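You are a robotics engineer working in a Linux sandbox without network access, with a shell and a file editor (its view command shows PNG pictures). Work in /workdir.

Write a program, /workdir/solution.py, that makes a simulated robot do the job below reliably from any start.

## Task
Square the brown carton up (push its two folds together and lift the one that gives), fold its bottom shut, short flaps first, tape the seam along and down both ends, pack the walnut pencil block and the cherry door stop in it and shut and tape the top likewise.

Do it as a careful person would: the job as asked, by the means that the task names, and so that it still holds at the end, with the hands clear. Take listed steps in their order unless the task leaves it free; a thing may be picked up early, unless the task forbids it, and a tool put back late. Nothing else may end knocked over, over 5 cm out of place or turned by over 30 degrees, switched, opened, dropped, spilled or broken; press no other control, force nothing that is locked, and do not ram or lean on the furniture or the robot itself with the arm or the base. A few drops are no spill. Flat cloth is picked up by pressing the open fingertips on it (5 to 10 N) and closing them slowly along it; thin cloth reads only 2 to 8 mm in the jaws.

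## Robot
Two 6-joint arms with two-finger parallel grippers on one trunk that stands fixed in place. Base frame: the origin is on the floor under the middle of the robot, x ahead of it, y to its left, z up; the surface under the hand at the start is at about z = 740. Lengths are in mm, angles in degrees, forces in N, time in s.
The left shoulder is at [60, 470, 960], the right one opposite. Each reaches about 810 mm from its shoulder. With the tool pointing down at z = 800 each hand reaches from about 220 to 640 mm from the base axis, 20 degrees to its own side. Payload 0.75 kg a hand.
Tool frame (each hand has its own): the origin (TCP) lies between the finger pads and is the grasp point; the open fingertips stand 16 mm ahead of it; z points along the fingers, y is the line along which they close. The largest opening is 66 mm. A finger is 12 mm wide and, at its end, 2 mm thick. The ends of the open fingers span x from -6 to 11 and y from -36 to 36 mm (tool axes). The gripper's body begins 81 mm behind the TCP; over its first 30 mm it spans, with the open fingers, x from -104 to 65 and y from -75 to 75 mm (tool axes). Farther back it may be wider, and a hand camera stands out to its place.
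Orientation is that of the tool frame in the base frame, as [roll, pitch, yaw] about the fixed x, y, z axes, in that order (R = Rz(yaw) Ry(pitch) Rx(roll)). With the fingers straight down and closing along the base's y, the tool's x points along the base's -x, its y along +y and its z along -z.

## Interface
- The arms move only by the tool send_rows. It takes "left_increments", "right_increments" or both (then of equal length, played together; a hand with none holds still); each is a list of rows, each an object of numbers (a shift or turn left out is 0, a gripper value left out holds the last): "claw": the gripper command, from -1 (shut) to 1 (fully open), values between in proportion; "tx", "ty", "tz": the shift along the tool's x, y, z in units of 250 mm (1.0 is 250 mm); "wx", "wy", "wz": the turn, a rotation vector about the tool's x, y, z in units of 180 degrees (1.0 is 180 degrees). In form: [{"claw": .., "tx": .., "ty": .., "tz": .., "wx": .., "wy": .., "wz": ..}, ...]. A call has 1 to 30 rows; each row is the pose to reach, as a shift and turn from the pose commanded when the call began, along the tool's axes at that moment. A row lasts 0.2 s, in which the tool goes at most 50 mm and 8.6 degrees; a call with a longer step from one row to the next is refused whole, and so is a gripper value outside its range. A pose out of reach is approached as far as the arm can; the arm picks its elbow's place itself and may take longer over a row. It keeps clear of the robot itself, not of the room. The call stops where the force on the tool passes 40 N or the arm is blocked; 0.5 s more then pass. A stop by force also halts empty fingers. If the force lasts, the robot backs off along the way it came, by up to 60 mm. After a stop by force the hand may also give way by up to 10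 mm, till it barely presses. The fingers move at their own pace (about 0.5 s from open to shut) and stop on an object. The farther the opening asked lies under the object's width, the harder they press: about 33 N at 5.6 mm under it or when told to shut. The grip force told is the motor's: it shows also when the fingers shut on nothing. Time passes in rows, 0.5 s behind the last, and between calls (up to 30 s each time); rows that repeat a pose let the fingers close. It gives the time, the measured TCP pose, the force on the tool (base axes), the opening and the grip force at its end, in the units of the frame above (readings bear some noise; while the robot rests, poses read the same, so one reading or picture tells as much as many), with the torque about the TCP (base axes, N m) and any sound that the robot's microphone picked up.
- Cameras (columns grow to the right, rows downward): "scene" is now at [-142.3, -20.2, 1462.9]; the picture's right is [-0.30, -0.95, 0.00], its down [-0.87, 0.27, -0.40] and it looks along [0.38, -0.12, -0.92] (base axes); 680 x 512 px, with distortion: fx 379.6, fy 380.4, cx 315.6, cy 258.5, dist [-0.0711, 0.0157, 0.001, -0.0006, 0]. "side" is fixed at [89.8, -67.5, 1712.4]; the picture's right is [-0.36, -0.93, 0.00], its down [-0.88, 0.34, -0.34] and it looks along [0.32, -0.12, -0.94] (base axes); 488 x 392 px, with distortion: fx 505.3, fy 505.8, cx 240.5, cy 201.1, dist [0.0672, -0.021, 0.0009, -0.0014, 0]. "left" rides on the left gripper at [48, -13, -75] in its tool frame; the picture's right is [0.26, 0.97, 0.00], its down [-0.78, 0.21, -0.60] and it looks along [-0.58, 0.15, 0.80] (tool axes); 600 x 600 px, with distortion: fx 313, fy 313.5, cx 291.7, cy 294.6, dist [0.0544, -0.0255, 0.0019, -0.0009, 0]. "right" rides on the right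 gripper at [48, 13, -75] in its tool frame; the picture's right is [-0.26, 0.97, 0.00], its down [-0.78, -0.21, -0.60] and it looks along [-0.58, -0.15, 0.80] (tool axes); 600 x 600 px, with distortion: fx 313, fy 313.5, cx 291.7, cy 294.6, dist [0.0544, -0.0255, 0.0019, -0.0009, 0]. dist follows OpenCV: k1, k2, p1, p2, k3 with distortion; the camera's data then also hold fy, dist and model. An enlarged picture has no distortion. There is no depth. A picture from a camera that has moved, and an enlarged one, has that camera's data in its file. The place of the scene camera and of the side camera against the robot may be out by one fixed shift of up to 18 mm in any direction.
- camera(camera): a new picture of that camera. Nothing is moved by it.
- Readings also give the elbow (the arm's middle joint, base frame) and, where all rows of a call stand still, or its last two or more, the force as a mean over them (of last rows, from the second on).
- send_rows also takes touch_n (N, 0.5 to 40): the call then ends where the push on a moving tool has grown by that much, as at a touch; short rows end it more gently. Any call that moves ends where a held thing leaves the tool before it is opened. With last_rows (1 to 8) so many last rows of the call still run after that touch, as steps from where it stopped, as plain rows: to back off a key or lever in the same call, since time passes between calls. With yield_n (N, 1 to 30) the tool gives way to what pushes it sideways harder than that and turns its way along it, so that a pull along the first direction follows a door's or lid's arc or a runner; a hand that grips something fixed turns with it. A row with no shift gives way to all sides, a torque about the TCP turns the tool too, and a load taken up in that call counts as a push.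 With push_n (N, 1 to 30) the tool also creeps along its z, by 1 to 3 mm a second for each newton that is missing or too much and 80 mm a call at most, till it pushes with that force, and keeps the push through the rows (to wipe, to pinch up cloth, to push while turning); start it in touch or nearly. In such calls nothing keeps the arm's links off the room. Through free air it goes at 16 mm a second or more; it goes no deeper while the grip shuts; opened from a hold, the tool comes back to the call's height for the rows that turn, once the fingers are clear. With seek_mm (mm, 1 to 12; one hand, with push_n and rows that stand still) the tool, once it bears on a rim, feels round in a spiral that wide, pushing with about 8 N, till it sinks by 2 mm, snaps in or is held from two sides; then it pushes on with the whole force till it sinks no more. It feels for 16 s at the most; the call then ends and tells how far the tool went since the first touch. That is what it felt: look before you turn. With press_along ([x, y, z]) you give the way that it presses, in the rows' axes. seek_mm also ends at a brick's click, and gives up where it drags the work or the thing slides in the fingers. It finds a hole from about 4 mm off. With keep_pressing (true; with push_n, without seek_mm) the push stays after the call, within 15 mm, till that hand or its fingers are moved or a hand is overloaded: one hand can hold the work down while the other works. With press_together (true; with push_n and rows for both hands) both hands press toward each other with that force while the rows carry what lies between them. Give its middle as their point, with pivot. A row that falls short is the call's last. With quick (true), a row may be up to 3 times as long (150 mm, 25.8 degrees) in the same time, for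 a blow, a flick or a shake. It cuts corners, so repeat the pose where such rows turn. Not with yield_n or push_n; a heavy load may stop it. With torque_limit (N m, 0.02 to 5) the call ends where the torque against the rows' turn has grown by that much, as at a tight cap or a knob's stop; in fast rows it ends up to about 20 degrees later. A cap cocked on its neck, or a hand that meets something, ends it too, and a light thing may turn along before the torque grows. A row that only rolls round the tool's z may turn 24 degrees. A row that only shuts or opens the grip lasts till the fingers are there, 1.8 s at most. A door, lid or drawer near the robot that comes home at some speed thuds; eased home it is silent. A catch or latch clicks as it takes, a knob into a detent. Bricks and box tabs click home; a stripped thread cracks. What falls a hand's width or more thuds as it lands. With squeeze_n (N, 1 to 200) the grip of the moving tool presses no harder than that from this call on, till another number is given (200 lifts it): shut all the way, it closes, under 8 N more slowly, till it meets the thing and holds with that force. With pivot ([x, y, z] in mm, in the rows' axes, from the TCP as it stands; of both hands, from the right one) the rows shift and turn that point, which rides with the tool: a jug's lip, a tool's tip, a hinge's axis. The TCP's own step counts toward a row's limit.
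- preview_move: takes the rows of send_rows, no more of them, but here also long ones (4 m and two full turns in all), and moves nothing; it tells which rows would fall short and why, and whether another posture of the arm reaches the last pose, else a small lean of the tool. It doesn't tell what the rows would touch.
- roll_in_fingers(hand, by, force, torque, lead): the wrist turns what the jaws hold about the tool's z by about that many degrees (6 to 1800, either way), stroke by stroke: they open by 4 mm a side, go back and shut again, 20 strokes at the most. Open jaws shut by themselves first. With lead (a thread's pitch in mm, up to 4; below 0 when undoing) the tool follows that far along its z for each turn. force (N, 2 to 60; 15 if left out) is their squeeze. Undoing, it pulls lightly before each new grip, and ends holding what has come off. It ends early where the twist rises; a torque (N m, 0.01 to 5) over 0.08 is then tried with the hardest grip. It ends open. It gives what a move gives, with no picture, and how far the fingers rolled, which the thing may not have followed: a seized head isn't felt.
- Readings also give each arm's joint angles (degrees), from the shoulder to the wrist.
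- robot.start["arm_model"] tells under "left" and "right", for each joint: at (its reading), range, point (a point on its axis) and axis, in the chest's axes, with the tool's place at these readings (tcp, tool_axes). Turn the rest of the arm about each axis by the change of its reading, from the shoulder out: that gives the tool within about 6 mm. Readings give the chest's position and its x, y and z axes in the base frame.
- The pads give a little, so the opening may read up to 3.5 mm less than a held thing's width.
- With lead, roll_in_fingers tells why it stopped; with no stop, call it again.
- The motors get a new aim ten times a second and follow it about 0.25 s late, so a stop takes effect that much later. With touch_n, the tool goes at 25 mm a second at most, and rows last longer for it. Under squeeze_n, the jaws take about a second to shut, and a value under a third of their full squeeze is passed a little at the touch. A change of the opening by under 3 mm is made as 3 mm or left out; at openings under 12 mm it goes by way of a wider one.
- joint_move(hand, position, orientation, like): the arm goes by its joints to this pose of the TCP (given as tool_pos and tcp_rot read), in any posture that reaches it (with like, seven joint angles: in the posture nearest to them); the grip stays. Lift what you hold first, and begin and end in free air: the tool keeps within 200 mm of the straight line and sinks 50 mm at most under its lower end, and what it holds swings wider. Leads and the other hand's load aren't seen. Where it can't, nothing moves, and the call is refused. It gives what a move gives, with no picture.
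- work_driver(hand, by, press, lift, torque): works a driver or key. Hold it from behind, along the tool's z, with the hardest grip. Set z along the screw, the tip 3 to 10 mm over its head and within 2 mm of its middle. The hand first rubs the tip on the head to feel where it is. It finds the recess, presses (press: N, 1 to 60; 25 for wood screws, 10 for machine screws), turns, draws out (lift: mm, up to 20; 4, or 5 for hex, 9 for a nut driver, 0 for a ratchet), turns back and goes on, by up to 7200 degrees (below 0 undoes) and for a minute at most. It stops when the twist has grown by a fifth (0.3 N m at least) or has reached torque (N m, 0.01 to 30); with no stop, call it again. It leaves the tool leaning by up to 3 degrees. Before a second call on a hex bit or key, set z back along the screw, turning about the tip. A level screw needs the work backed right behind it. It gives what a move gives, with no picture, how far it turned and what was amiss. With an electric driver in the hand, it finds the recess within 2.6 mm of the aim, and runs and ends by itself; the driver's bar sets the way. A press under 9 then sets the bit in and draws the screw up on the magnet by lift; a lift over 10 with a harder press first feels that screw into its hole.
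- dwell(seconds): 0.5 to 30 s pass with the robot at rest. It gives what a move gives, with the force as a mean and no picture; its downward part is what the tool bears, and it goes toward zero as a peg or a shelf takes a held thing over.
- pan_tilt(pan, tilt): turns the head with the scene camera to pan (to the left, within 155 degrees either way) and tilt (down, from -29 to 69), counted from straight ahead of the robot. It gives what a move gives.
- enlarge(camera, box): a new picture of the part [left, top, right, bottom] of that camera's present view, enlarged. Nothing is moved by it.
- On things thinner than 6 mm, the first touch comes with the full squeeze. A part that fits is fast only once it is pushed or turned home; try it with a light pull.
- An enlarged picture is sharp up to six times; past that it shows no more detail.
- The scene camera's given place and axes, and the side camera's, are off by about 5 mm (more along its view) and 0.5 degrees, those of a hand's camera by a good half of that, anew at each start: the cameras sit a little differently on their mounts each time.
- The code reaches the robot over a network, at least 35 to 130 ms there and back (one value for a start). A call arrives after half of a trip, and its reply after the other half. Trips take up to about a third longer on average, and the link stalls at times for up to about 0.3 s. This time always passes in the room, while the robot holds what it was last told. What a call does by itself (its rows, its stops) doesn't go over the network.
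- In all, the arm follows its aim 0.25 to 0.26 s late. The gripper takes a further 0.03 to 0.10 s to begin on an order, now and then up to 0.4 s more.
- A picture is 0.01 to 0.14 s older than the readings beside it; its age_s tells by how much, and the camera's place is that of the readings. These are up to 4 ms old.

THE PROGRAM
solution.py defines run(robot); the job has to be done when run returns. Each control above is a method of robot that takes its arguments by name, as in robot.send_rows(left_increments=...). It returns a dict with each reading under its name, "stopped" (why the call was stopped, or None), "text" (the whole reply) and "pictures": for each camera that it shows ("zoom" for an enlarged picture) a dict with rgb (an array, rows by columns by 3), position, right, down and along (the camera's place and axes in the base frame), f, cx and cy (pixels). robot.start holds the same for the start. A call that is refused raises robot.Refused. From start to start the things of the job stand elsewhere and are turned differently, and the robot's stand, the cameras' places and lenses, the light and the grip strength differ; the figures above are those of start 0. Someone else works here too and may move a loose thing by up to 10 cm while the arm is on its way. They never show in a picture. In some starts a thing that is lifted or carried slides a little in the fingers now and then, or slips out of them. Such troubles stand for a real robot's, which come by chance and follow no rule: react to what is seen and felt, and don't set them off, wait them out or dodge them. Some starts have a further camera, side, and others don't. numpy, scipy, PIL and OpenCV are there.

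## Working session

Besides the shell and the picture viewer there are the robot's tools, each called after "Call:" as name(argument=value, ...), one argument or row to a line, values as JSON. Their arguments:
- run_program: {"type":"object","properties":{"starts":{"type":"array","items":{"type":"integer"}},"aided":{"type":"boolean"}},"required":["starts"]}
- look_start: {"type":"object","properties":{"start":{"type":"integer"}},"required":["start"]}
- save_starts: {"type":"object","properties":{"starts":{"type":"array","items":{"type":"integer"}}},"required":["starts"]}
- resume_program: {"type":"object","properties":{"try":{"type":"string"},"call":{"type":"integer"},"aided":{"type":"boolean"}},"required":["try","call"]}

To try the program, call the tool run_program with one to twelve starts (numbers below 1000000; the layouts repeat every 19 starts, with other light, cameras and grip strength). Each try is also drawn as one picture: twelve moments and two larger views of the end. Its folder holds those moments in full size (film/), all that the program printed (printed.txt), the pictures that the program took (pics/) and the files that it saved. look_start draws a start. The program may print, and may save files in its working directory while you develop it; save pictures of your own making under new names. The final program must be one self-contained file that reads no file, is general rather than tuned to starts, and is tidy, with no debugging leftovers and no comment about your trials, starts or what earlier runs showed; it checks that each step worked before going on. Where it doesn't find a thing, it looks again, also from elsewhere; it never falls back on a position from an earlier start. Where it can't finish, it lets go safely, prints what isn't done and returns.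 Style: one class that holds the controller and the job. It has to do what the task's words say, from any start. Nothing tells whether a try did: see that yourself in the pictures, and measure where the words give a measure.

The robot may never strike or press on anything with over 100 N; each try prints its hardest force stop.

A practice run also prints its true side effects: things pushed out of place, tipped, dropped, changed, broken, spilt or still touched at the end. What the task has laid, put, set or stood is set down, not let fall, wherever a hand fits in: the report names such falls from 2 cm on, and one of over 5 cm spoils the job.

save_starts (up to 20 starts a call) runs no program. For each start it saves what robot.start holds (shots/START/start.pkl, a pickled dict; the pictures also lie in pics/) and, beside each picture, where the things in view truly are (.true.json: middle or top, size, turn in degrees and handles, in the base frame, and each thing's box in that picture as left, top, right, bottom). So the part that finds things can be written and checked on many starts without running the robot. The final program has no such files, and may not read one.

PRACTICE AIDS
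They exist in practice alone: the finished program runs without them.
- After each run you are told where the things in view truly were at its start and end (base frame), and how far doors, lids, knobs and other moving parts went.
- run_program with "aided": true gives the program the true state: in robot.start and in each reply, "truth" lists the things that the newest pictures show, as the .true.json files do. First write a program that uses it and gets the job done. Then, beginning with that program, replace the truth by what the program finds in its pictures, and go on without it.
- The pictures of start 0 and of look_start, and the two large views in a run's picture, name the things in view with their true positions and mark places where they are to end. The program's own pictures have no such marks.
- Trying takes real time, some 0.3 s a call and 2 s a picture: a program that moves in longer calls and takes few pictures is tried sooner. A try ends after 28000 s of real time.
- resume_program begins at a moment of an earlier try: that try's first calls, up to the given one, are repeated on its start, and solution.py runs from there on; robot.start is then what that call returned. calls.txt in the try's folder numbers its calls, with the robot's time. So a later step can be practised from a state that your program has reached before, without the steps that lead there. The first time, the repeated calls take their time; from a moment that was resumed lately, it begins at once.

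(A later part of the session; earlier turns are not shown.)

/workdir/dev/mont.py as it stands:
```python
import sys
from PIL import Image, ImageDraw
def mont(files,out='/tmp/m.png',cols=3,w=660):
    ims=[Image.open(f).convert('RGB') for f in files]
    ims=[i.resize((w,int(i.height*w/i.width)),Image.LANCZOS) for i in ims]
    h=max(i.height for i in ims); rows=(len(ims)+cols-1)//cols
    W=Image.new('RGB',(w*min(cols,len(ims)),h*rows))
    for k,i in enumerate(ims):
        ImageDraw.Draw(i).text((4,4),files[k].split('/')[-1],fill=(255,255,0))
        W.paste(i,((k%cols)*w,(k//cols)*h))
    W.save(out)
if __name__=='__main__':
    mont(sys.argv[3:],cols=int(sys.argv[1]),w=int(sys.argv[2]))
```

```bash
cd /workdir; cat dev/core.py
```

```text
import math, json, pickle
import numpy as np
import cv2
from PIL import Image
from scipy.spatial.transform import Rotation as Rot, Slerp

def unit(v):
    v=np.asarray(v,float); return v/np.linalg.norm(v)
def rpy2R(a): return Rot.from_euler('xyz',a,degrees=True).as_matrix()
def R2rpy(R): return Rot.from_matrix(R).as_euler('xyz',degrees=True)
def rot(axis,deg): return Rot.from_rotvec(unit(axis)*math.radians(deg)).as_matrix()
def frame(z,y=None,x=None):
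    z=unit(z)
    if y is not None:
        y=np.asarray(y,float); y=unit(y-z*(y@z)); x=np.cross(y,z)
    else:
        x=np.asarray(x,float); x=unit(x-z*(x@z)); y=np.cross(z,x)
    return np.column_stack([x,y,z])
DOWN=frame([0,0,-1],[0,1,0])
UP=np.array([0,0,1.])
np.set_printoptions(precision=1,suppress=True,linewidth=200)

STATE=None
PREVIEW=False
class Count:
    def __init__(s,robot,n): s.__dict__.update(_r=robot,n=n)
    def __getattr__(s,k):
        f=getattr(s._r,k)
        if k in('start','Refused'): return f
        def g(**a):
            s.__dict__['n']+=1
            return f(**a)
        return g
class Dev:
    def __init__(s,robot):
        s.robot=Count(robot,0); s.r=robot.start; s.truth={}
        s.cmd={}; s.v={}
        if STATE:
            import base64
            st=pickle.loads(base64.b64decode(STATE)); s.robot.__dict__['n']=st.pop('n'); s.__dict__.update(st)
            s.note(robot.start)
        else:
            s.note(robot.start)
            for h in('left','right'): s.cmd[h]=s.pose(h)
    def save(s,name):
        r={k:v for k,v in s.r.items() if k!='pictures'}
        pickle.dump(dict(n=s.robot.n,cmd=s.cmd,truth=s.truth,v=s.v,r=r),open(name+'.pkl','wb')); print('SAVED',name,s.robot.n)
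    def note(s,r):
        if 'left_tool_pos' in r: s.r=r
        for o in r.get('truth',[]) or []: s.truth[o['name']]=o
        return r
    def pose(s,h): return np.array(s.r[h+'_tool_pos'],float),rpy2R(s.r[h+'_tcp_rot'])
    def jm(s,h,p,R,**k):
        r=s.note(s.robot.joint_move(hand=h,position=[float(v) for v in p],orientation=[float(v) for v in R2rpy(R)],**k))
        s.cmd[h]=(np.array(p,float),R)
        if r['stopped']: print('JM stop',r['stopped']); s.cmd[h]=s.pose(h)
        return r
    def play(s,left=None,right=None,claw=None,**k):
        """left/right: lists of (p,R[,claw]) absolute rows"""
        paths={h:v for h,v in(('left',left),('right',right)) if v}
        n=max(len(v) for v in paths.values())
        for h in paths:
            if not s.check(h,paths[h]): raise RuntimeError('limit')
        for h in paths: paths[h]=list(paths[h])+[paths[h][-1]]*(n-len(paths[h]))
        for i in range(0,n,30):
            a={}
            for h,v in paths.items():
                p0,R0=s.cmd[h]; rows=[]
                for q in v[i:i+30]:
                    t=R0.T@(q[0]-p0)/250; w=Rot.from_matrix(R0.T@q[1]).as_rotvec()/math.pi
                    row=dict(tx=t[0],ty=t[1],tz=t[2],wx=w[0],wy=w[1],wz=w[2])
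                    if len(q)>2 and q[2] is not None: row['claw']=q[2]
                    rows.append({a_:float(b) for a_,b in row.items()})
                a[h+'_increments']=rows
            if PREVIEW:
                t=s.robot.preview_move(**a)['text']
                if t and t!=s.v.get('oktext'): print('PREVIEW',t[:300])
                if t and 'oktext' not in s.v: s.v['oktext']=t
            r=s.note(s.robot.send_rows(**a,**k))
            if not r['stopped'] and 'push_n' not in k and 'yield_n' not in k:
                for h,v in paths.items():
                    q=v[min(i+29,n-1)]
                    open('log.jsonl','a').write(json.dumps(dict(h=h,p=list(map(float,q[0])),R=q[1].tolist(),q=joints(r,h).tolist(),F=r[h+'_ft_force'],M=r[h+'_moment']))+'\n')
            if r['stopped']:
                print('STOP',r['stopped'][:90])
                for h in SH: s.cmd[h]=s.pose(h)
                return r
            for h,v in paths.items(): s.cmd[h]=(np.array(v[min(i+29,n-1)][0],float),v[min(i+29,n-1)][1])
        return r
    def line(s,a,b,v=35,w=7.5,n=None):
        d=np.linalg.norm(np.asarray(b[0])-a[0]); rv=Rot.from_matrix(a[1].T@b[1]).as_rotvec()
        n=n or max(1,math.ceil(d/v),math.ceil(math.degrees(np.linalg.norm(rv))/w))
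        return [(a[0]+(np.asarray(b[0])-a[0])*t,a[1]@Rot.from_rotvec(rv*t).as_matrix()) for t in np.arange(1,n+1)/n]
    def path(s,h,pts,v=35,w=7.5):
        out=[];a=s.cmd[h]
        for b in pts:
            if not isinstance(b,tuple): b=(b,a[1])
            b=(np.array(b[0],float),b[1])
            out+=s.line(a,b,v,w); a=b
        return out
    def go(s,h,*pts,v=35,w=7.5,claw=None,**k):
        P=[q+(claw,) for q in s.path(h,pts,v,w)]
        return s.play(**{h:P},**k)
    def go2(s,L,Rr,v=35,w=7.5,claw=None,**k):
        if not isinstance(L,tuple): L=(L,s.cmd['left'][1])
        if not isinstance(Rr,tuple): Rr=(Rr,s.cmd['right'][1])
        n=max(len(s.line(s.cmd['left'],L,v,w)),len(s.line(s.cmd['right'],Rr,v,w)))
        return s.play(left=[q+(claw,) for q in s.line(s.cmd['left'],L,n=n)],right=[q+(claw,) for q in s.line(s.cmd['right'],Rr,n=n)],**k)
    def grip(s,h,c,n=3,**k):
        return s.play(**{h:[s.cmd[h]+(c,)]*n},**k)
    def pic(s,cam,name=None,box=None):
        r=s.robot.camera(camera=cam) if box is None else s.robot.enlarge(camera=cam,box=[int(b) for b in box])
        s.note(r)
        p=list(r['pictures'].values())[0]
        if name:
            Image.fromarray(p['rgb']).save(name+'.png')
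            json.dump(dict({k:(v.tolist() if hasattr(v,'tolist') else v) for k,v in p.items() if k!='rgb'},truth=r.get('truth'),read={k:v for k,v in s.r.items() if k.startswith(('left_','right_'))}),open(name+'.json','w'))
        return p
    def sync(s,h): s.flip(h,s.cmd[h],s.br(h))
    def br(s,h): return 1 if joints(s.r,h)[4]>0 else -1
    def flip(s,h,b,br):
        q=ik(h,*b,br=br)
        if q is None or margin(h,q)<2: raise RuntimeError('unreachable %s %s %s'%(h,b[0],q))
        s.jm(h,*b,like=[float(v) for v in np.insert(q,2,0)])
        if s.br(h)!=br: raise RuntimeError('branch')
    def check(s,h,rows):
        for r_ in rows:
            q=ik(h,r_[0],r_[1],br=s.br(h))
            if q is None or margin(h,q)<2: print('LIMIT',h,r_[0],q); return False
            if plate(hand_pts(h,r_[0],r_[1],0))<8: print('PLATE',h,r_[0],plate(hand_pts(h,r_[0],r_[1],0))); return False
        return True
    def jrows(s,h,b,v=40,w=7.5):
        qa=ik(h,*s.cmd[h],br=s.br(h)); qb=ik(h,*b,br=s.br(h))
        if qb is None or margin(h,qb)<2: raise RuntimeError('unreachable %s %s %s'%(h,b[0],qb))
        n=1
        while True:
            rows=[fk(h,qa+(qb-qa)*t)[:2] for t in np.arange(n+1)/n]
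            if all(np.linalg.norm(y[0]-x[0])<v and np.degrees(Rot.from_matrix(x[1].T@y[1]).magnitude())<w for x,y in zip(rows,rows[1:])) and np.abs(qb-qa).max()/n<12: return rows[1:]
            n+=1
    def mv(s,h,b,claw=None,br=None,**k):
        if br and br!=s.br(h):
            s.flip(h,b,br)
            return s.grip(h,claw) if claw is not None else None
        return s.play(**{h:[q+(claw,) for q in s.jrows(h,b)]},**k)
    def mv2(s,L,Rr,claw=None,br=None,**k):
        for h,b in(('left',L),('right',Rr)):
            w=br
            if isinstance(br,list):
                P=[b]+[x[h=='right'] for x in br]; w=max((1,-1),key=lambda v:min(rate(h,P,v),25)+3*(v==s.br(h))); print('branch',h,w,round(rate(h,P,w)))
            if w and w!=s.br(h): s.flip(h,b,w)
        return s.play(left=[q+(claw,) for q in s.jrows('left',L)],right=[q+(claw,) for q in s.jrows('right',Rr)],**k)
    def tip(s,h,off=(2.5,0,16)):
        p,R=s.pose(h); return p+R@np.array(off,float)
    def show(s,tag='',hands=('left','right'),q=False):
        for h in hands:
            p,R=s.pose(h)
            print(tag,h[0],'t',s.r['clock'],'p',p,'dp',p-s.cmd[h][0],'dR',np.degrees(Rot.from_matrix(R@s.cmd[h][1].T).as_rotvec()),'F',s.r[h+'_ft_force'],'w',s.r[h+'_gripper_width'],*(['q',np.array(s.r[h+'_joint angles'])[[0,1,3,4,5,6]].round()] if q else []))
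    def project(s,p,X):
        d=np.asarray(X,float)-p['position']; z=d@p['along']
        return np.array([p['cx']+p['f']*(d@p['right'])/z,p['cy']+p['f']*(d@p['down'])/z])
    def zoom(s,cam,X,half,name):
        p=s.pic(cam); u=s.project(p,X); H,W=p['rgb'].shape[:2]
        hh=half*H/W
        u[0]=np.clip(u[0],half,W-half);u[1]=np.clip(u[1],hh,H-hh)
        return s.pic(cam,name,[u[0]-half,u[1]-hh,u[0]+half,u[1]+hh])
    def walls(s,tag=''):
        T=s.truth
        c=T.get('brown carton',{})
        print(tag,'t',s.r['clock'],'C',c.get('centre'),c.get('yaw'),c.get('tilt'),'W',[round(T.get('brown carton %s wall'%w,{'now':-999})['now']) for w in('left','right')],*[e[0].upper()+' '+str([round(T.get('brown carton %s %s flap'%(w,e),{'now':-999})['now']) for w in('left','right','front','back')]) for e in('bottom','top')])
def ori(head,elev,roll=0):
    a,e=math.radians(head),math.radians(elev)
    return frame([math.cos(e)*math.cos(a),math.cos(e)*math.sin(a),-math.sin(e)],[-math.sin(a),math.cos(a),0])@rot([0,0,1],roll)
def tcp(tip,R,off=(0,0,16)): return (np.array(tip,float)-R@np.array(off,float),R)
def camR(h):
    sg=1 if h=='right' else -1
    Rc=np.column_stack([[-0.26*sg,0.97,0],[-0.78,-0.21*sg,-0.6],[-0.58,-0.15*sg,0.8]]); U,_,V=np.linalg.svd(Rc)
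    return U@V,np.array([48,13*sg,-75.])
def peek(d,h,target,R,dist,name,half=60,ray=(0.1,0,1)):
    Rc,pc=camR(h)
    p=np.array(target,float)-R@(pc+unit(ray)*dist)
    d.jm(h,p+[0,0,40],R); d.go(h,p); d.show(name,[h]); return d.zoom(h,target,half,name)
def claw(w): return float(np.clip(w/33-1,-1,1))
def floor(d,h,tip,R,off,z0=752,thr=2.5):
    """lower until the reading stops following; returns the read tip height"""
    for z in np.arange(z0,725,-3.):
        d.go(h,tcp([tip[0],tip[1],z],R,off)); p,Rm=d.pose(h)
        if d.r[h+'_ft_force'][2]>7: break
    return (p+Rm@np.array(off,float))[2]
def Ry(a): c,s=math.cos(a),math.sin(a); return np.array([[c,0,s],[0,1,0],[-s,0,c]])
def Rz(a): c,s=math.cos(a),math.sin(a); return np.array([[c,-s,0],[s,c,0],[0,0,1]])
def Rx(a): c,s=math.cos(a),math.sin(a); return np.array([[1,0,0],[0,c,-s],[0,s,c]])
SH={'left':np.array([60,470,960.]),'right':np.array([60,-470,960.])}
MIR={'left':np.array([-1,1,1,-1,1,-1.]),'right':np.ones(6)}
TOOL=np.array([[0,0,1],[0,1,0],[-1,0,0.]])
def fk(h,q):
    a=np.radians(np.asarray(q,float)*MIR[h]); S=SH[h]
    R1=Rz(a[0]); R2=R1@Ry(a[1]); E=S+R2@[60,0,300]; R3=R2@Ry(a[2]-math.pi/2); W=E+R3@[300,0,0]
    R4=R3@Rx(a[3]); R5=R4@Ry(a[4]); R6=R5@Rx(a[5]); P=W+R6@[200,0,0]
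    ax=np.array([UP,R1[:,1],R1[:,1],R3[:,0],R4[:,1],R5[:,0]])*MIR[h][:,None]; pt=np.array([S,S,E,W,W,W])
    J=np.vstack([np.cross(ax,P-pt).T,ax.T])
    return P,R6@TOOL,J,pt
def ik(h,p,R,near=None,br=1):
    W=np.asarray(p,float)-200*R[:,2]-SH[h]; a0=math.atan2(W[1],W[0]); r=math.hypot(W[0],W[1]); D=math.hypot(r,W[2]); L=math.hypot(60,300)
    if D>L+299.5 or D<60: return None
    up=math.atan2(r,W[2])-math.acos((L*L+D*D-300**2)/(2*L*D)); a1=up-math.atan2(60,300)
    a2=(math.atan2(r-L*math.sin(up),W[2]-L*math.cos(up))-a1+1)%(2*math.pi)-1
    M=(Rz(a0)@Ry(a1+a2-math.pi/2)).T@R@TOOL.T
    b=math.acos(np.clip(M[0,0],-1,1)); out=[]
    for sg in(1,-1):
        out.append(np.degrees([a0,a1,a2,math.atan2(sg*M[1,0],-sg*M[2,0]),sg*b,math.atan2(sg*M[0,1],sg*M[0,2])])*MIR[h])
    return out[br<0] if near is None else min(out,key=lambda q:np.abs(q-near)[3:].sum())
def joints(r,h): return np.array(r[h+'_joint angles'])[[0,1,3,4,5,6]]
KQ=np.array([95,400,200,40,90,25.])
def give(h,p,R,F,near):
    """pose to command so that the tool at (p,R) pushes with F"""
    q=ik(h,p,R,near); J=fk(h,q)[2]
    P,Rn,_,_=fk(h,q+np.degrees(J[:3].T@np.asarray(F,float)/1000/KQ))
    return P,Rn
LO=np.array([-175,-104,2,-175,-105,-175.]);HI=np.array([175,70,178,175,126,175.])
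def margin(h,q): return min((q-LO).min(),(HI-q).min(),abs(q[4])-5)
def gunpose(d,prior):
    from scipy.optimize import least_squares
    g=d.truth['red tape gun']; c=np.array(g['centre']); v=c-np.array(g['handles'][0])
    def f(w):
        G=Rot.from_rotvec(w).as_matrix()@prior
        yw=(math.degrees(math.atan2(G[1,0],G[0,0]))-g['yaw']+180)%360-180
        return np.r_[G@[94,17,0]-v,2*(math.degrees(math.acos(np.clip(G[2,2],-1,1)))-g['tilt']),2*yw*math.hypot(G[0,0],G[1,0]),3*w]
    G=Rot.from_rotvec(least_squares(f,np.zeros(3)).x).as_matrix()@prior
    return c,G
class Gun:
    def __init__(s,d): s.d=d; s.S=d.v
    def fit(s):
        d,S=s.d,s.S
        p,R=d.pose('right'); gc,G=gunpose(d,R@S['Rt']); p,R=d.cmd['right']
        S['Rt']=R.T@G; S['nose']=R.T@(gc+G@[142,-51,0]-p)
    def show(s,tag):
        d,S=s.d,s.S
        p,R=d.pose('right'); gc,G=gunpose(d,R@S['Rt'])
        print(tag,'roller',gc+G@[142,-51,0],'axis',np.degrees(G[1:,2]),'al',round(math.degrees(math.asin(-G[1,0]))),'F',d.r['right_ft_force'],d.r['right_moment'],[k for k in d.r if 'sound' in k or 'hear' in k] or '')
    def at(s,X,al):
        Gw=rot(UP,s.S.get('yaw',0))@rot([1,0,0],-al)@np.column_stack([[0,0,-1],[0,-1,0],[-1,0,0]]); R=Gw@s.S['Rt'].T
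        return (np.array(X,float)-R@s.S['nose'],R)
def cframe(d):
    c=np.array(d.truth['brown carton']['centre']); a=math.radians(d.truth['brown carton']['yaw']); u=np.array([math.cos(a),math.sin(a),0]); c[2]=0
    w=np.array([-u[1],u[0],0]); return (lambda s,t,z:c+(s-105)*u+t*w+z*UP),u,math.degrees(a)
def ang(d,n): return d.truth['brown carton '+n]['now']
def boxpts(x,y,z,n=(2,2,2)):
    return np.array([[a,b,c] for a in np.linspace(*x,n[0]) for b in np.linspace(*y,n[1]) for c in np.linspace(*z,n[2])])
def hand_local(h,w):
    sg=1 if h=='right' else -1; P=[]
    for f in np.linspace(0,1,5):
        for s_ in(1,-1):
            P+=[[x,s_*(w/2+y),16-65*f] for x in(-6-24*f,11+19*f*f) for y in(6*f,2+25*f)]
    P=[np.array(P),boxpts((-20,20),(-77,77),(-100,-76),(2,7,2)),boxpts((-120,-65),(-25,25),(-137,-93),(3,3,2)),boxpts((40,65),(13*sg-12,13*sg+12),(-98,-75)),boxpts((-60,30),(-25,25),(-200,-110),(3,2,4))]
    return np.vstack(P)
def hand_pts(h,p,R,w): return hand_local(h,w)@R.T+p
def plate(P): return np.hypot(np.maximum(P[:,0]-185,0),np.maximum(P[:,2]-833,0)).min()
def box(d):
    """true frame of the tube: middle of the walls, columns = along (left->right), axis (bottom->top), front->back"""
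    T=d.truth; l,r,b=[T['brown carton %s wall'%k] for k in('left','right','back')]
    u=unit(np.array(r['centre'])-l['centre']); w=-unit(l['axis']); w=unit(w-u*(w@u))
    return (np.array(l['centre'])+r['centre'])/2,np.column_stack([u,w,np.cross(u,w)])
def look(d,X=None):
    for c in('scene','side'): d.pic(c)
def turn(d,O,u,F,zend,xend,t0=0,gam=34,W=66,sgn=1):
    u=unit([u[0],u[1],0]); w=np.cross(UP,u); g=math.radians(gam); m=(sgn*w-UP)/math.sqrt(2)
    def hand(h,O,phi,gap,F=0):
        s=1 if h=='left' else -1; z=s*u*math.cos(g)+m*math.sin(g); R=frame(z,x=m); Q=rot(u,-sgn*phi)
        p,R=tcp(O-s*u*(108.5+gap),Q@R,(11,0,16) if False else (-6,0,16))
        return give(h,p,R,s*u*F,ik(h,p,R,br=-1)) if F else (p,R)
    O=np.array(O,float); E=np.array([xend,O[1],zend])
    d.mv2(hand('left',O+[0,0,90],0,45),hand('right',O+[0,0,90],0,45),claw=claw(W),br=-1)
    d.go2(hand('left',O,0,22),hand('right',O,0,22),v=20)
    e={h:d.pose(h)[0]-d.cmd[h][0] for h in SH}; print('err',e)
    def both(O,phi,gap,F=0): return [(p-e[h]*[1,0,1],R) for h in SH for p,R in [hand(h,O,phi,gap,F)]]
    d.go2(*both(O,0,0),v=5); d.go2(*both(O,0,0,F),v=5); d.show('clamp')
    top=np.array([(O[0]+xend)/2,O[1],905.])
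    way=[(O+(top-O)*f,phi) for f,phi in((.25,0),(.5,6),(.75,18),(1,35),(1,55))]+[(top+(E-top)*f,phi) for f,phi in((.2,70),(.45,82),(.6,90))]
    for i,(X,phi) in enumerate(way):
        d.go2(*both(X,phi,0,F),v=12,w=4)
        if i in(0,4,7): look(d); print(phi,*box(d)[0:1],box(d)[1][:,1]*100,ang(d,'left wall'),d.r['left_ft_force'],d.r['right_ft_force'])
    d.go2(*both(E,90,0,F),v=5); look(d); print('down',box(d)[0],box(d)[1][:,1]*100); d.show()
    d.go2(*both(E,90,0,2),v=3); d.go2(*both(E,90,25),v=5); d.go2(*both(E+[0,0,60],90,70),v=20)
    look(d); print('free',box(d)[0],box(d)[1][:,1]*100); d.walls()

def rate(h,poses,br):
    Q=[ik(h,p,R,br=br) for p,R in poses]
    if any(q is None for q in Q): return -99
    Q=np.array(Q); U=np.degrees(np.unwrap(np.radians(Q),axis=0))
    return min(margin(h,q) for q in U)
def standup(d,end,goal,zfin):
    """pinch the upper flap at the near mouth, hang the tube, stand it at goal"""
    look(d); O,B=box(d); u=unit([B[0,0],B[1,0],0]); w=np.cross(UP,u)
    zt=740+155; edge=O-w*(126 if end=='bottom' else 126); edge[2]=zt
    def R(b,u=u,g=22):
        w=np.cross(UP,u); b,g=math.radians(b),math.radians(g)
        return frame((w*math.cos(b)-UP*math.sin(b))*math.cos(g)-u*math.sin(g),-(w*math.sin(b)+UP*math.cos(b)))
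    d.mv('right',tcp(edge-w*30+UP*50,R(22)),claw=1,br=1)
    d.go('right',tcp(edge-w*22+UP*6,R(22)),v=15); e=d.pose('right')[0]-d.cmd['right'][0]
    d.go('right',tcp(edge+w*34-UP*4-e,R(22)),v=10); d.show('in',['right'])
    p0=d.cmd['right'][0]
    d.play(right=[(p0+UP*10*f,R(22),1-2*f) for f in np.linspace(0.15,1,7)]+[(p0+UP*10,R(22),-1)]*2); d.show('shut',['right']); look(d); d.walls()
    if d.r['right_gripper_width']<1: raise RuntimeError('miss')
    g=np.array([goal[0],goal[1],0.]); U=np.array([0,-1.,0]); tip=d.cmd['right'][0]+16*R(22)[:,2]
    d.go('right',tcp([g[0]-60,(tip[1]+g[1])/2,985],R(50,unit(u+U))),tcp(g+[40,0,1005],R(75,U)),tcp(g+[77,0,995],R(90,U)),v=15,w=4); look(d); print('hang',box(d)[0],box(d)[1][:,1]*100); d.walls()
    dz=np.clip(box(d)[0][2]-zfin,0,40)
    d.go('right',d.cmd['right'][0]-UP*(dz+10),v=6); look(d); print('down',box(d)[0],box(d)[1][:,1]*100); d.show('',['right']); d.walls()
    if end=='bottom':
        b=np.array(d.truth['brown carton back wall']['centre']); L=ori(-80,35)
        at=lambda y,z=885:tcp([b[0]-108,b[1]+108+y,z],L,(-6,0,16))
        d.mv('left',at(120,950),claw=-1); d.go('left',at(95),v=20); d.go('left',at(-45),v=8); look(d); d.walls('pushed')
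        d.go('left',at(40),v=8); d.go('left',at(100,970)); look(d); d.walls('left off')
    d.grip('right',0.3); d.go('right',d.cmd['right'][0]+[0,-45,55],v=15); look(d); print('free',box(d)[0],box(d)[1]*100); d.walls()
def shortflaps(d,end,zh,tops):
    look(d); O,B=box(d); u=unit([B[0,0],B[1,0],0]); u=u if u[1]<0 else -u; hd=math.degrees(math.atan2(u[1],u[0]))
    def at(h,phi,r=50,gap=0):
        n=-u if h=='left' else u; a=math.radians(phi); D=-math.sin(a)*n+math.cos(a)*UP; N=math.cos(a)*n+math.sin(a)*UP
        R=ori(hd+(0 if h=='left' else 180),float(np.interp(phi,[90,140],[45,62])))
        off=min([(-6,0,16),(11,0,16)],key=lambda o:(R@o)@N)
        return tcp(np.array([O[0],O[1],zh])+105*n+r*D+(3.4+gap)*N,R,off)
    d.mv2(at('left',0,90,70),at('right',0,90,70),claw=claw(54),br=[(at('left',f),at('right',f)) for f in(0,45,90,120,150)]); d.go2(at('left',0,50,20),at('right',0,50,20),v=15)
    e={h:d.pose(h)[0]-d.cmd[h][0] for h in SH}; print(e)
    def sweep(ph,gap=0):
        d.play(**{h:[(p-e[h],R) for f in ph for p,R in[at(h,f,np.interp(f,[90,140],[50,42]),gap)]] for h in SH})
    d.go2(*[(p-e[h],R) for h in SH for p,R in[at(h,0)]],v=6); last=0
    for top in tops:
        sweep(np.arange(last,top+1,5)); look(d); d.walls('bent %d'%top); print(d.r['left_ft_force'],d.r['right_ft_force'],d.pose('left')[0]-d.cmd['left'][0]-e['left'],d.pose('right')[0]-d.cmd['right'][0]-e['right']); d.zoom('scene',[O[0],O[1],920],90,'s%d'%top)
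        if abs(ang(d,'left wall')-90)>30: raise RuntimeError('collapsed')
        last=max(0,top-70); sweep(np.arange(top,last-1,-5)); look(d); d.walls('rest')
    d.go2(d.cmd['left'][0]-u*50+UP*70,d.cmd['right'][0]+u*50+UP*70)

def corners(d,rhos,z=885):
    look(d); O,B=box(d); T=d.truth; a=unit(np.array(T['brown carton back wall']['centre'])-O)
    D=105*B[:,0]+75*a; D=unit([D[0],D[1],0]); D=D if D[1]<0 else -D; hd=math.degrees(math.atan2(D[1],D[0])); O[2]=z
    def at(r,dz=0): return tcp(O-r*D+dz*UP,ori(hd,32),(-6,0,16)),tcp(O+r*D+dz*UP,ori(hd+180,32),(-6,0,16))
    d.mv2(*at(215,90),claw=claw(42),br=[at(175),at(130),at(85)]); d.go2(*at(175),v=20); d.show()
    for r in rhos: d.go2(*at(r),v=6); look(d); d.walls(r)
    d.go2(*at(170),v=6); d.go2(*at(215,90)); look(d); d.walls('rest')
def boxes(h,w):
    sg=1 if h=='right' else -1; B=[('rail',(-20,20),(-77,77),(-100,-76)),('d405',(-120,-65),(-25,25),(-137,-93)),('cube',(40,65),(13*sg-12,13*sg+12),(-98,-75)),('body',(-60,30),(-25,25),(-230,-100))]
    for f in(1/3,2/3,1):
        for s_ in(1,-1): B.append(('fing',(-6-20*f,11+14*f*f),tuple(sorted((s_*w/2,s_*(w/2+2+20*f)))),(16-65*f,16-65*(f-1/3))))
    return B
def cloud(B,step=12):
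    return [(b[0],boxpts(*b[1:],[int((v[1]-v[0])/step)+2 for v in b[1:]])) for b in B]
def gap(A,pa,Ra,B,pb,Rb):
    best=(999,'')
    for na,P in cloud(A):
        Q=(P@Ra.T+pa-pb)@Rb
        for b in B:
            lo,hi=np.array(b[1:]).T; D=np.linalg.norm(np.maximum(np.maximum(lo-Q,Q-hi),0),axis=1).min()
            if D<best[0]: best=(round(D),na+'-'+b[0])
    return best
def hands_gap(L,Rr,wl=0,wr=0): return gap(boxes('left',wl),*L,boxes('right',wr),*Rr)
def upright(d):
    look(d); O,B=box(d); u=unit([B[0,0],B[1,0],0]); u=u if u[1]<0 else -u
    return np.array([O[0],O[1],0]),u,np.cross(UP,u),math.degrees(math.atan2(u[1],u[0]))
def longwall(d,O,w,side):
    b=np.array(d.truth['brown carton back wall']['centre']); b[2]=0
    return b if (b-O)@w*side>0 else 2*O-b
def pinch(d,h,X,u,g=25):
    s=1 if h=='left' else -1; g=math.radians(g); z=-UP*math.cos(g)+s*u*math.sin(g)
    R=frame(z,x=s*u); a=tcp(X-z*75,R); b=tcp(X,R)
    br=max((1,-1),key=lambda v:rate(h,[a,b],v)); print('pinch',h,br,rate(h,[a,b],br))
    d.mv(h,a,claw=1,br=br); d.go(h,tcp(X-z*45,R),v=15); e=d.pose(h)[0]-d.cmd[h][0]; d.go(h,(b[0]-e,R),v=12); d.grip(h,-1,n=4); d.show('pinched',[h])
def shortpose(h,H,n,phi,r,gap=0,skew=0,elev=None):
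    a=math.radians(phi); D=-math.sin(a)*n+math.cos(a)*UP; N=math.cos(a)*n+math.sin(a)*UP
    R=ori(math.degrees(math.atan2(-n[1],-n[0]))+skew,elev or float(np.interp(phi,[90,140],[45,62])))
    return tcp(H+r*D+(3.4+gap)*N,R,min([(-6,0,16),(11,0,16)],key=lambda o:(R@o)@N))
def pinchfold(d,tops,zh=912.5):
    O,u,w,hd=upright(d); T=d.truth; l=np.array(T['brown carton left wall']['centre']); l[2]=zh
    if (l-O)@u>0: l[:2]=2*O[:2]-l[:2]
    b=longwall(d,O,w,1); a=unit(b-O); n=np.cross(UP,a); H=l-n*1.7+a*18; g=math.radians(8)
    def at(phi,r=42):
        f=math.radians(phi); D=-math.sin(f)*n+math.cos(f)*UP; N=math.cos(f)*n+math.sin(f)*UP
        return tcp(H+r*D+1.7*N,frame(-D*math.cos(g)+a*math.sin(g),x=-a))
    P=[at(0,100),at(0),at(25),at(50)]; br=max((1,-1),key=lambda v:rate('right',P,v)); print('pinchfold',br,rate('right',P,br))
    d.mv('right',P[0],claw=1,br=br); d.go('right',at(0,85)); e=d.pose('right')[0]-d.cmd['right'][0]
    f=lambda *x:(at(*x)[0]-e,at(*x)[1])
    d.go('right',f(0),v=12); d.grip('right',-1,n=4); d.show('pinched',['right']); last=0
    for top in tops:
        d.play(right=[(f(x)[0]-UP*3,f(x)[1]) for x in np.arange(last,top+1,3)]); last=top; look(d); d.walls(top); d.show('',['right']); print(d.r['right_moment'])
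    d.zoom('scene',O+UP*920,100,'pf')
    d.grip('right',0.6); d.go('right',f(last-12,60),f(last-12,115),v=10); look(d); d.walls('rest')
def sides(d,zs=912.5):
    """hinge middles and outward normals: S1,S2 short (S1 toward +y/+x), L1,L2 long"""
    look(d); O,B=box(d); O=O*[1,1,0]; u=unit(B[:,0]*[1,1,0]); a=unit((np.array(d.truth['brown carton back wall']['centre'])-O)*[1,1,0])
    if u@[.5,1,0]<0: u=-u
    w=np.cross(UP,u); a=a if a@w>0 else -a; n=np.cross(a,UP)
    return dict(O=O,u=u,w=w,S1=(O+105*u+zs*UP,n),S2=(O-105*u+zs*UP,-n),L1=(O+75*a+(zs+3.5)*UP,w),L2=(O-75*a+(zs+3.5)*UP,-w))
def flapdirs(n,phi):
    f=math.radians(phi); return -math.sin(f)*n+math.cos(f)*UP,math.cos(f)*n+math.sin(f)*UP
def pinchfold(d,h,H,n,top,gs=(0,10,-10,20,-20),off=0):
    def at(phi,r,g,s):
        a=s*np.cross(n,UP); D,N=flapdirs(n,phi); g=math.radians(g)
        return tcp(H+r*D+1.7*N+a*(18+off),frame(-D*math.cos(g)+a*math.sin(g),x=-a))
    sc=lambda g,s,br:min(20,rate(h,[at(0,100,g,s),at(0,42,g,s),at(top/2,42,g,s),at(top,42,g,s),at(top-15,115,g,s)],br))-abs(g-8)*.2+3*(br==d.br(h))
    g,s,br=max(((g,s,br) for g in(0,8,16,24) for s in(1,-1) for br in(1,-1)),key=lambda c:sc(*c)); print('pinchfold',g,s,br,sc(g,s,br))
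    d.mv(h,at(0,100,g,s),claw=1,br=br); d.go(h,at(0,85,g,s)); e=d.pose(h)[0]-d.cmd[h][0]
    f=lambda *x:(at(*x,g,s)[0]-e,at(*x,g,s)[1])
    d.go(h,f(0,42),v=12); d.grip(h,-1,n=4); d.show('pinched',[h])
    d.play(**{h:[(f(x,42)[0]-UP*3,f(x,42)[1]) for x in np.arange(0,top+1,3)]+[(f(x,42)[0]-UP*3,f(x,42)[1]) for x in np.arange(top,top-28,-4)]}); look(d); d.walls(top)
    d.grip(h,0.3); d.go(h,f(top-30,115),v=15); look(d); d.walls('rest')
def pushpose(H,n,phi,r,gap,R,W=0):
    D,N=flapdirs(n,phi); off=min([(x,y,16) for x in(-6,11) for y in(-W/2-2,W/2+2)],key=lambda o:(R@o)@N)
    return tcp(H+r*D+(3.4+gap)*N,R,(off[0],0,16))
def hd(v): return math.degrees(math.atan2(v[1],v[0]))
def carry(d,h,S,key,goal,dyaw):
    H,n=S[key]; O=S['O']; goal=np.array([goal[0],goal[1],0.])
    def at(t,r,g,s):
        a=s*np.cross(n,UP); g=math.radians(g); p,R=tcp(H+r*UP+1.7*n,frame(-UP*math.cos(g)+a*math.sin(g),x=-a)); Q=rot(UP,dyaw*t)
        return (O+(goal-O)*t+Q@(p-O),Q@R)
    sc=lambda g,s,br:min(20,rate(h,[at(0,100,g,s),at(0,42,g,s),at(.5,42,g,s),at(1,42,g,s),at(1,105,g,s)],br))-abs(g)*.1+3*(br==d.br(h))
    g,s,br=max(((g,s,br) for g in(-16,-8,0,8,16,24) for s in(1,-1) for br in(1,-1)),key=lambda c:sc(*c)); print('carry',g,s,br,sc(g,s,br))
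    d.mv(h,at(0,105,g,s),claw=claw(45),br=br); d.go(h,at(0,88,g,s)); e=d.pose(h)[0]-d.cmd[h][0]
    f=lambda *x:(at(*x,g,s)[0]-e,at(*x,g,s)[1])
    d.go(h,f(0,42),v=12); d.grip(h,-1,n=4); d.show('pinched',[h])
    d.go(h,*[f(t,47) for t in np.linspace(0,1,7)],f(1,43),v=12,w=4); d.grip(h,claw(40)); d.go(h,f(1,110),v=20)
def pushpair(d,K,steps,r=((45,90),(58,48)),W=30,el=((45,100),(40,58)),start=0,skew=(0,0)):
    def at(h,phi,gap=0):
        H,n=K[h]; return pushpose(H,n,phi,np.interp(phi,*r),gap,ori(hd(-n)+skew[h=='right'],np.interp(phi,*el)))
    d.mv2(at('left',start,90),at('right',start,90),claw=claw(W),br=[(at('left',f),at('right',f)) for f in(start,60,90,max(steps))]); d.go2(at('left',start,20),at('right',start,20),v=15)
    e={h:d.pose(h)[0]-d.cmd[h][0] for h in SH}; print(e); d.v['e']=e
    def sweep(ph): d.play(**{h:[(p-e[h],R) for f in ph for p,R in[at(h,f)]] for h in SH})
    last=start-10
    for top in steps:
        sweep(np.linspace(last,top,int(abs(top-last)/5)+1)); rep(d,'bent %d'%top); last=top
        if d.r['stopped'] or abs(ang(d,'left wall')-90)>25: raise RuntimeError('collapsed')
    return at
def seam(d,z=916):
    """P(s,t,z): s toward the near end, t toward the left side (flap A)"""
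    look(d); O,B=box(d); O=O*[1,1,0]; u=unit(B[:,0]*[1,1,0]); u=u if u[0]<0 else -u; w=np.cross(u,UP)
    return (lambda s,t,h:O+s*u+t*w+(z+h)*UP),u,w
def arc(r,phi,half,th=3.4,z0=0):
    f=math.radians(phi); return half-r*math.sin(f)+th*math.cos(f),z0+r*math.cos(f)+th*math.sin(f)
def settle(d,h,goal,n=2,mask=(1,1,1),v=10):
    for i in range(n):
        e=(goal[0]-d.pose(h)[0])*mask
        if np.abs(e).max()<1.2: break
        d.go(h,(d.cmd[h][0]+np.clip(e,-15,15),goal[1]),v=v)
    return d.cmd[h][0]-goal[0]
def rep(d,tag):
    look(d); T=d.truth; O,B=box(d)
    print(tag,'t',d.r['clock'],O,round(hd(B[:,0])),'W',round(ang(d,'left wall')),*[[round(ang(d,'%s %s flap'%(w,e))) for w in('left','right','front','back')] for e in('bottom','top')],*[np.array(d.r[h+'_ft_force']).round() for h in SH],*[(d.pose(h)[0]-d.cmd[h][0]).round() for h in SH],d.r['right_gripper_width'])
def jgo(d,h,qb,n):
    qa=ik(h,*d.cmd[h],br=d.br(h))
    for t in np.arange(1,n+1)/n:
        q=qa+(qb-qa)*t; p,R=fk(h,q)[:2]; d.jm(h,p,R,like=[float(v) for v in np.insert(q,2,0)]); print('jgo',q,np.abs(joints(d.r,h)-q).max().round(),p,R[2,2].round(2),p+R@d.v.get('nose',np.zeros(3)))
def takegun(d):
    d.pic('scene'); g=d.truth['red tape gun']; gc=np.array(g['centre']); P=gc+rot(UP,g['yaw'])@[-56,-17,0]; P[2]=740+16+7
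    def Rof(sk): return rot(UP,g['yaw']+sk+180)@DOWN
    sk=max((0,-6,6,-12,12),key=lambda k:min(10,175-abs(ik('right',P,Rof(k))[5]))-abs(k)*.1); Rg=Rof(sk); G=rot(UP,g['yaw']+sk); turn=np.sign(ik('right',P,Rg)[5]); print('skew',sk,ik('right',P,Rg))
    d.mv('right',(P+[0,0,130],Rg),claw=claw(56),br=1); d.go('right',P+[0,0,45],v=20); e=settle(d,'right',(P+[0,0,45],Rg))
    d.go('right',P+e,v=10); d.grip('right',-1,n=5); d.show('gun',['right'])
    N=G@[209,-34,-23]; y=G[:,1]
    def up(a): Q=rot(y,a); return (np.r_[P[:2],740-(Q@N)[2]]+e+UP*3+[.4*a,.4*a,0],rot(UP,turn*1.1*a)@Q@Rg)
    d.v['Rt']=Rg.T@G; d.v['nose']=Rg.T@G@[198,-34,6]
    d.go('right',*[up(a) for a in range(5,56,5)],v=12,w=4); p,R=d.cmd['right']; d.go('right',p+UP*60,v=12); d.pic('scene'); d.pic('right'); Gun(d).show('raised')
def gunat(d,X,al,trav):
    Gw=rot(np.cross(UP,trav),al)@np.column_stack([-UP,-trav,np.cross(UP,trav)]); R=Gw@d.v['Rt'].T
    return (np.array(X,float)-R@d.v['nose'],R)
def gunrep(d,tag,P,u,w):
    look(d); d.pic('right'); p,R=d.pose('right'); gc,G=gunpose(d,R@d.v['Rt']); X=gc+G@[142,-51,0]-P(0,0,0); O,B=box(d); O=O-P(0,0,-50)
    print(tag,'t',d.r['clock'],'roller',np.array([X@u,X@w,X[2]]),'axis',np.degrees([G[:,2]@u,G[2,2]]),'al',round(math.degrees(math.asin(-G[:,0]@u))),'box',np.array([O@u,O@w,O[2]]),[round(ang(d,k+' bottom flap')) for k in('front','back')],'F',np.array([u,w,UP])@d.r['right_ft_force'],np.array([u,w,UP])@d.r['left_ft_force'],[k for k in d.truth if 'tape' in k and 'gun' not in k],d.r['text'][d.r['text'].find('sound'):][:60] if 'sound' in d.r['text'] else '')
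```

```bash
cd /workdir/dev; for e in 27 28 29 30 24 22 20 21; do echo "--- e$e"; cat e$e.py; done; cat m.sh
```

```text
--- e27
def run(robot):
    d=Dev(robot); P,u,w=seam(d); RL=ori(hd(-u),45); oL=(11,0,16)
    d.go('right',d.cmd['right'][0]-u*25); d.go('left',d.cmd['left'][0]+UP*40+w*10,d.cmd['left'][0]+UP*85+w*10,v=10); rep(d,'off'); P,u,w=seam(d); RL=ori(hd(-u),45)
    d.go('left',tcp(P(70,-3,70),RL,oL),claw=1); e=settle(d,'left',d.cmd['left']); d.pic('left','a')
    d.go('left',tcp(P(70,-3,-5)+e,RL,oL),v=6); rep(d,'held'); d.pic('left','b')
    P,u,w=seam(d); G=lambda s,z,al=0:gunat(d,P(s,0,z),al,u); R=lambda t:gunrep(d,t,P,u,w)
    d.go('right',G(-140,-35),v=8); d.save('wall')
    if min(ang(d,'front bottom flap'),ang(d,'back bottom flap'))<84: return
    for s in(-118,-106): d.go('right',G(s,-35),v=4); R(s)
    for z in(-15,5): d.go('right',G(-107,z),v=5); R(z)
    d.go('right',G(-107,14,3),G(-102,17,6),G(-95,14,10),v=4); R('edge'); d.pic('left','c')
    for s in(-60,-10): d.go('right',G(s,9,10),v=6); R(s)
    d.pic('left','d'); d.zoom('side',P(-50,0,0),70,'e'); d.zoom('scene',P(-50,0,0),50,'f'); d.save('mid')
--- e28
def run(robot):
    d=Dev(robot); P,u,w=seam(d)
    d.go('left',d.cmd['left'][0]-UP*22-w*3,v=5); rep(d,'held')
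    P,u,w=seam(d); G=lambda s,z,al=0:gunat(d,P(s,0,z),al,u); R=lambda t:gunrep(d,t,P,u,w)
    d.save('wall')
    if min(ang(d,'front bottom flap'),ang(d,'back bottom flap'))<84: return
    for s in(-118,-106): d.go('right',G(s,-35),v=4); R(s)
    for z in(-15,5): d.go('right',G(-107,z),v=5); R(z)
    d.go('right',G(-107,14,3),G(-102,17,6),G(-95,14,10),v=4); R('edge'); d.pic('left','c')
    for s in(-60,-10): d.go('right',G(s,9,10),v=6); R(s)
    d.pic('left','d'); d.zoom('side',P(-50,0,0),70,'e'); d.zoom('scene',P(-50,0,0),50,'f'); d.save('mid')
--- e29
def run(robot):
    d=Dev(robot); P,u,w=seam(d); G=lambda s,z,al=0:gunat(d,P(s,-3,z),al,u); oL=(11,0,16)
    def R(t):
        gunrep(d,t,P,u,w); x=[l for l in d.r['text'].splitlines() if not l.startswith(('left','right','clock','chest','head'))]
        if x: print(x)
    RL=ori(hd(-w)+15,38)
    d.go('left',d.cmd['left'][0]+UP*50,d.cmd['left'][0]+UP*70+w*90,v=15); R('left off'); d.mv('left',tcp(P(10,56,40),RL,oL),claw=-1); e=settle(d,'left',d.cmd['left'])
    d.go('left',tcp(P(10,56,-22)+e,RL,oL),v=8); R('left on')
    d.go('right',G(40,9,20),G(95,9,40),v=6); R(95)
    d.go('right',G(106,9,50),G(113,3,60),G(112,-8,70),v=4,w=4); R('edge')
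    d.go('right',G(110,-25,75),G(110,-45,75),v=5); R('down'); d.zoom('side',P(90,0,-20),70,'a'); d.save('down')
    d.go('right',G(112,-45,60),v=5,w=4); R(60); d.zoom('side',P(90,0,-20),70,'b')
    d.go('right',G(132,-55,45),v=5,w=4); R('out45'); d.zoom('side',P(90,0,-20),70,'c')
    d.go('right',G(150,-55,30),v=5,w=4); R('out30'); d.zoom('side',P(90,0,-20),70,'d')
    d.go('right',G(190,-45,30),v=5,w=4); R('away'); d.zoom('side',P(90,0,-20),70,'e'); d.zoom('scene',P(90,0,-20),70,'f'); d.save('away')
--- e30
def run(robot):
    d=Dev(robot); P,u,w=seam(d); oL=(11,0,16)
    d.go('right',d.cmd['right'][0]-UP*7,v=5)
    d.go2(d.cmd['left'][0]+UP*60+w*20,d.cmd['right'][0]+UP*65-w*20,v=8); d.go('right',d.cmd['right'][0]-w*130); rep(d,'off')
    d.note(d.robot.pan_tilt(pan=-20,tilt=55)); P,u,w=seam(d); RL=ori(hd(-u),45)
    d.go('left',tcp(P(70,-5,80),RL,oL),claw=1); e=settle(d,'left',d.cmd['left']); d.go('left',tcp(P(70,-5,-26)+e,RL,oL),v=8); rep(d,'held')
    takegun(d); d.save('raised'); P,u,w=seam(d)
    q=gunat(d,P(-170,-130,30),0,u); jgo(d,'right',ik('right',*q,br=-1),6); gunrep(d,'up',P,u,w); d.save('up'); Gun(d).fit(); d.go('right',gunat(d,P(-150,0,10),0,u),gunat(d,P(-145,0,-35),0,u),v=15); gunrep(d,'at',P,u,w); d.pic('scene','a'); d.pic('right','b'); d.save('wall')
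--- e24
def run(robot):
    d=Dev(robot); P,u,w=seam(d); RL=ori(hd(-u)-8,45); oL=(-6,0,16); g=math.radians(30)
    def A(phi,back=0):
        D,N=flapdirs(w,phi); z=-u*math.cos(g)-D*math.sin(g)
        return tcp(P(72,75,0)+38*D+1.7*N-z*back,frame(z,x=-D),(2.5,0,16))
    print('rate',[rate('left',[A(0,70),A(0),A(35),A(70),A(35,70)],b) for b in(1,-1)],d.br('left'))
    br=max((1,-1),key=lambda b:rate('left',[A(0,70),A(0),A(35),A(70),A(35,70)],b))
    d.go('left',tcp(P(150,10,80),RL,oL)); d.mv('left',A(0,75),claw=claw(50),br=br); e=settle(d,'left',A(0,75)); L=lambda q:(q[0]+e,q[1])
    d.go('left',L(A(0)),v=12); d.zoom('scene',P(0,0,0),90,'a'); d.grip('left',-1,n=4); d.show('pinch',['left']); last=0
    for top in(25,50,72):
        d.play(left=[L(A(f)) for f in np.linspace(last,top,8)]); last=top; rep(d,'A%d'%top)
    d.zoom('scene',P(0,0,0),90,'b')
    d.go('right',d.cmd['right'][0]+UP*120-w*10,v=20); rep(d,'out')
    d.play(left=[L(A(f)) for f in np.linspace(72,40,8)]); d.grip('left',claw(24)); d.go('left',L(A(40,75)),v=15); rep(d,'free'); d.save('A')
    P,u,w=seam(d); RB=ori(hd(w),48); RL=ori(hd(-u)-25,45)
    def F(sg,phi,gap=0):
        t,z=arc(np.interp(phi,[45,90],[62,48]),phi,75,3.4+gap); return tcp(P(45 if sg>0 else 25,sg*t,z),RL if sg>0 else RB,(11,0,16))
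    d.go('left',tcp(P(120,90,95),RL,oL),claw=-1); d.go('right',d.cmd['right'][0]-w*90)
    d.mv2(F(1,35,40),F(-1,20,70),claw=-1); d.go2(F(1,35,20),F(-1,0,20),v=15); e={'left':settle(d,'left',F(1,35,20)),'right':settle(d,'right',F(-1,0,20))}
    L=lambda q:(q[0]+e['left'],q[1]); Q=lambda q:(q[0]+e['right'],q[1]); d.go2(L(F(1,35)),Q(F(-1,0)),v=8); la,lb=35,0
    for a,b in((60,25),(85,50),(100,75),(105,95),(105,105)):
        d.play(left=[L(F(1,f)) for f in np.linspace(la,a,6)],right=[Q(F(-1,f)) for f in np.linspace(lb,b,6)]); la,lb=a,b; rep(d,'AB%d'%b)
        if d.r['stopped']: return
    d.zoom('scene',P(0,0,0),90,'c'); d.save('AB')
--- e22
def run(robot):
    d=Dev(robot); P,u,w=seam(d); RL=ori(hd(-u)-8,45); oL=(-6,0,16); RV=frame(-UP,x=w); oV=(2.5,0,16)
    def S1(phi,gap=0):
        s,z=arc(38,phi,105,3.4+gap,-3.5); return tcp(P(s,0,z),RL,oL)
    V=lambda s,z:tcp(P(s,-25,z),RV,oV)
    d.mv('right',V(-14,110),claw=1); d.mv('left',S1(60,90),claw=-1,br=max((1,-1),key=lambda b:rate('left',[S1(60,90),S1(100)],b)))
    d.go2(S1(60,20),V(-14,65),v=15); eL=settle(d,'left',S1(60,20)); eR=settle(d,'right',V(-14,65))
    L=lambda q:(q[0]+eL,q[1]); Q=lambda q:(q[0]+eR,q[1])
    d.go2(L(S1(85)),Q(V(-14,35)),v=6); d.go2(L(S1(110)),Q(V(-8,12)),v=6); rep(d,'S1')
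    d.go('right',Q(V(-2,-8)),Q(V(0,-18)),v=6); rep(d,'hold'); d.zoom('scene',P(0,0,0),90,'a')
    d.go('left',L(S1(60,30)),v=15); rep(d,'left off'); d.save('hold')
    def A(phi,gap=0,r=62):
        t,z=arc(r,phi,75,3.4+gap); return tcp(P(62,t+2,z),RL,oL)
    d.go('left',tcp(P(135,40,70),RL,oL),tcp(P(135,105,62),RL,oL),A(0,30),v=20); eL=settle(d,'left',A(0,30)); d.go('left',L(A(0)),v=8); last=0
    for top in(20,45,70,90,100):
        d.go('left',*[L(A(f,0,np.interp(f,[45,90],[62,52]))) for f in np.linspace(last,top,6)],v=8); last=top; rep(d,'A%d'%top)
        if top==45: d.zoom('scene',P(0,0,0),90,'b')
        if top>40 and max(ang(d,'back bottom flap'),ang(d,'front bottom flap'))<12: return
    d.go('left',d.cmd['left'][0]-UP*4); d.go('right',Q(V(0,100)),v=15); rep(d,'out'); d.zoom('scene',P(0,0,0),90,'c'); d.save('A')
    RB=ori(hd(w),48)
    def B(phi,gap=0,r=62):
        t,z=arc(r,phi,75,3.4+gap); return tcp(P(0,-t,z),RB,oL)
    d.go('right',d.cmd['right'][0]-w*80+UP*10); d.mv('right',B(20,70),claw=-1); d.go('right',B(0,25),v=15); eR=settle(d,'right',B(0,25)); d.go('right',Q(B(0)),v=8); last=0
    for top in(20,45,70,90,100):
        d.go('right',*[Q(B(f,0,np.interp(f,[45,90],[62,45]))) for f in np.linspace(last,top,6)],v=8); last=top; rep(d,'B%d'%top)
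    d.zoom('scene',P(0,0,0),90,'d'); d.save('B')
--- e20
def run(robot):
    d=Dev(robot); d.go('right',d.cmd['right'][0]+UP*30); S=sides(d); pinchfold(d,'right',*S['S2'],54); d.save('pre2')
    d.go('right',d.cmd['right'][0]+[0,-90,30]); S=sides(d); K={'left':S['S1'],'right':S['S2']}
    def at(h,phi,gap=0):
        H,n=K[h]; return pushpose(H,n,phi,np.interp(phi,[80,130],[58,48]),gap,ori(hd(-n),np.interp(phi,[70,125],[40,58])))
    d.mv2(at('left',20,80),at('right',20,80),claw=claw(30),br=[(at('left',f),at('right',f)) for f in(20,60,90,125)]); d.go2(at('left',20,20),at('right',20,20),v=15)
    e={h:d.pose(h)[0]-d.cmd[h][0] for h in SH}; print(e)
    def sweep(ph): d.play(**{h:[(p-e[h],R) for f in ph for p,R in[at(h,f)]] for h in SH})
    last=10
    for top,back in((50,50),(75,75),(100,55),(115,65),(130,75)):
        sweep(np.arange(last,top+1,5)); look(d); d.walls('bent %d'%top); print(d.r['left_ft_force'],d.r['right_ft_force'],*[d.pose(h)[0]-d.cmd[h][0]-e[h] for h in SH])
        if abs(ang(d,'left wall')-90)>25: raise RuntimeError('collapsed')
        last=back
        if back<top: sweep(np.arange(top,last-1,-5)); look(d); d.walls('rest')
    d.go2(d.cmd['left'][0]+[0,90,70],d.cmd['right'][0]+[0,-90,70]); d.zoom('scene',S['O']+UP*900,90,'sh'); d.walls(); d.save('shorts')
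--- e21
def run(robot):
    d=Dev(robot); d.mv('left',tcp([330,250,1000],ori(-70,45))); S=sides(d); carry(d,'right',S,'L1',(410,-90),155-hd(S['u'])); d.go('right',d.cmd['right'][0]+[-30,-70,10]); S=sides(d); d.walls(); d.save('yawed')
    if abs(S['u'][1])>.9: S['L1']=(np.array([442,-22,916.]),rot(UP,65)[:,0]); S['L2']=(np.array([378,-158,916.]),-rot(UP,65)[:,0])
    K={'left':S['L1'],'right':S['L2']}
    if K['left'][1][1]<0: K={'left':S['L2'],'right':S['L1']}
    pushpair(d,K,(10,20,30,45,60,75,90,100),r0=60,r1=42,skew=(22,10),el=(38,48)); d.zoom('scene',S['O']+UP*900,90,'lg'); d.save('longs')
#!/bin/bash
# m.sh cols width names...  (latest run)
cd /workdir; R=$(ls -d runs/* | tail -1); c=$1; w=$2; shift 2; F=""
for n in "$@"; do [ -f $R/$n.png ] && F="$F $R/$n.png"; done
rm -f /tmp/m.png; echo $F; python3 dev/mont.py $c $w $F
```

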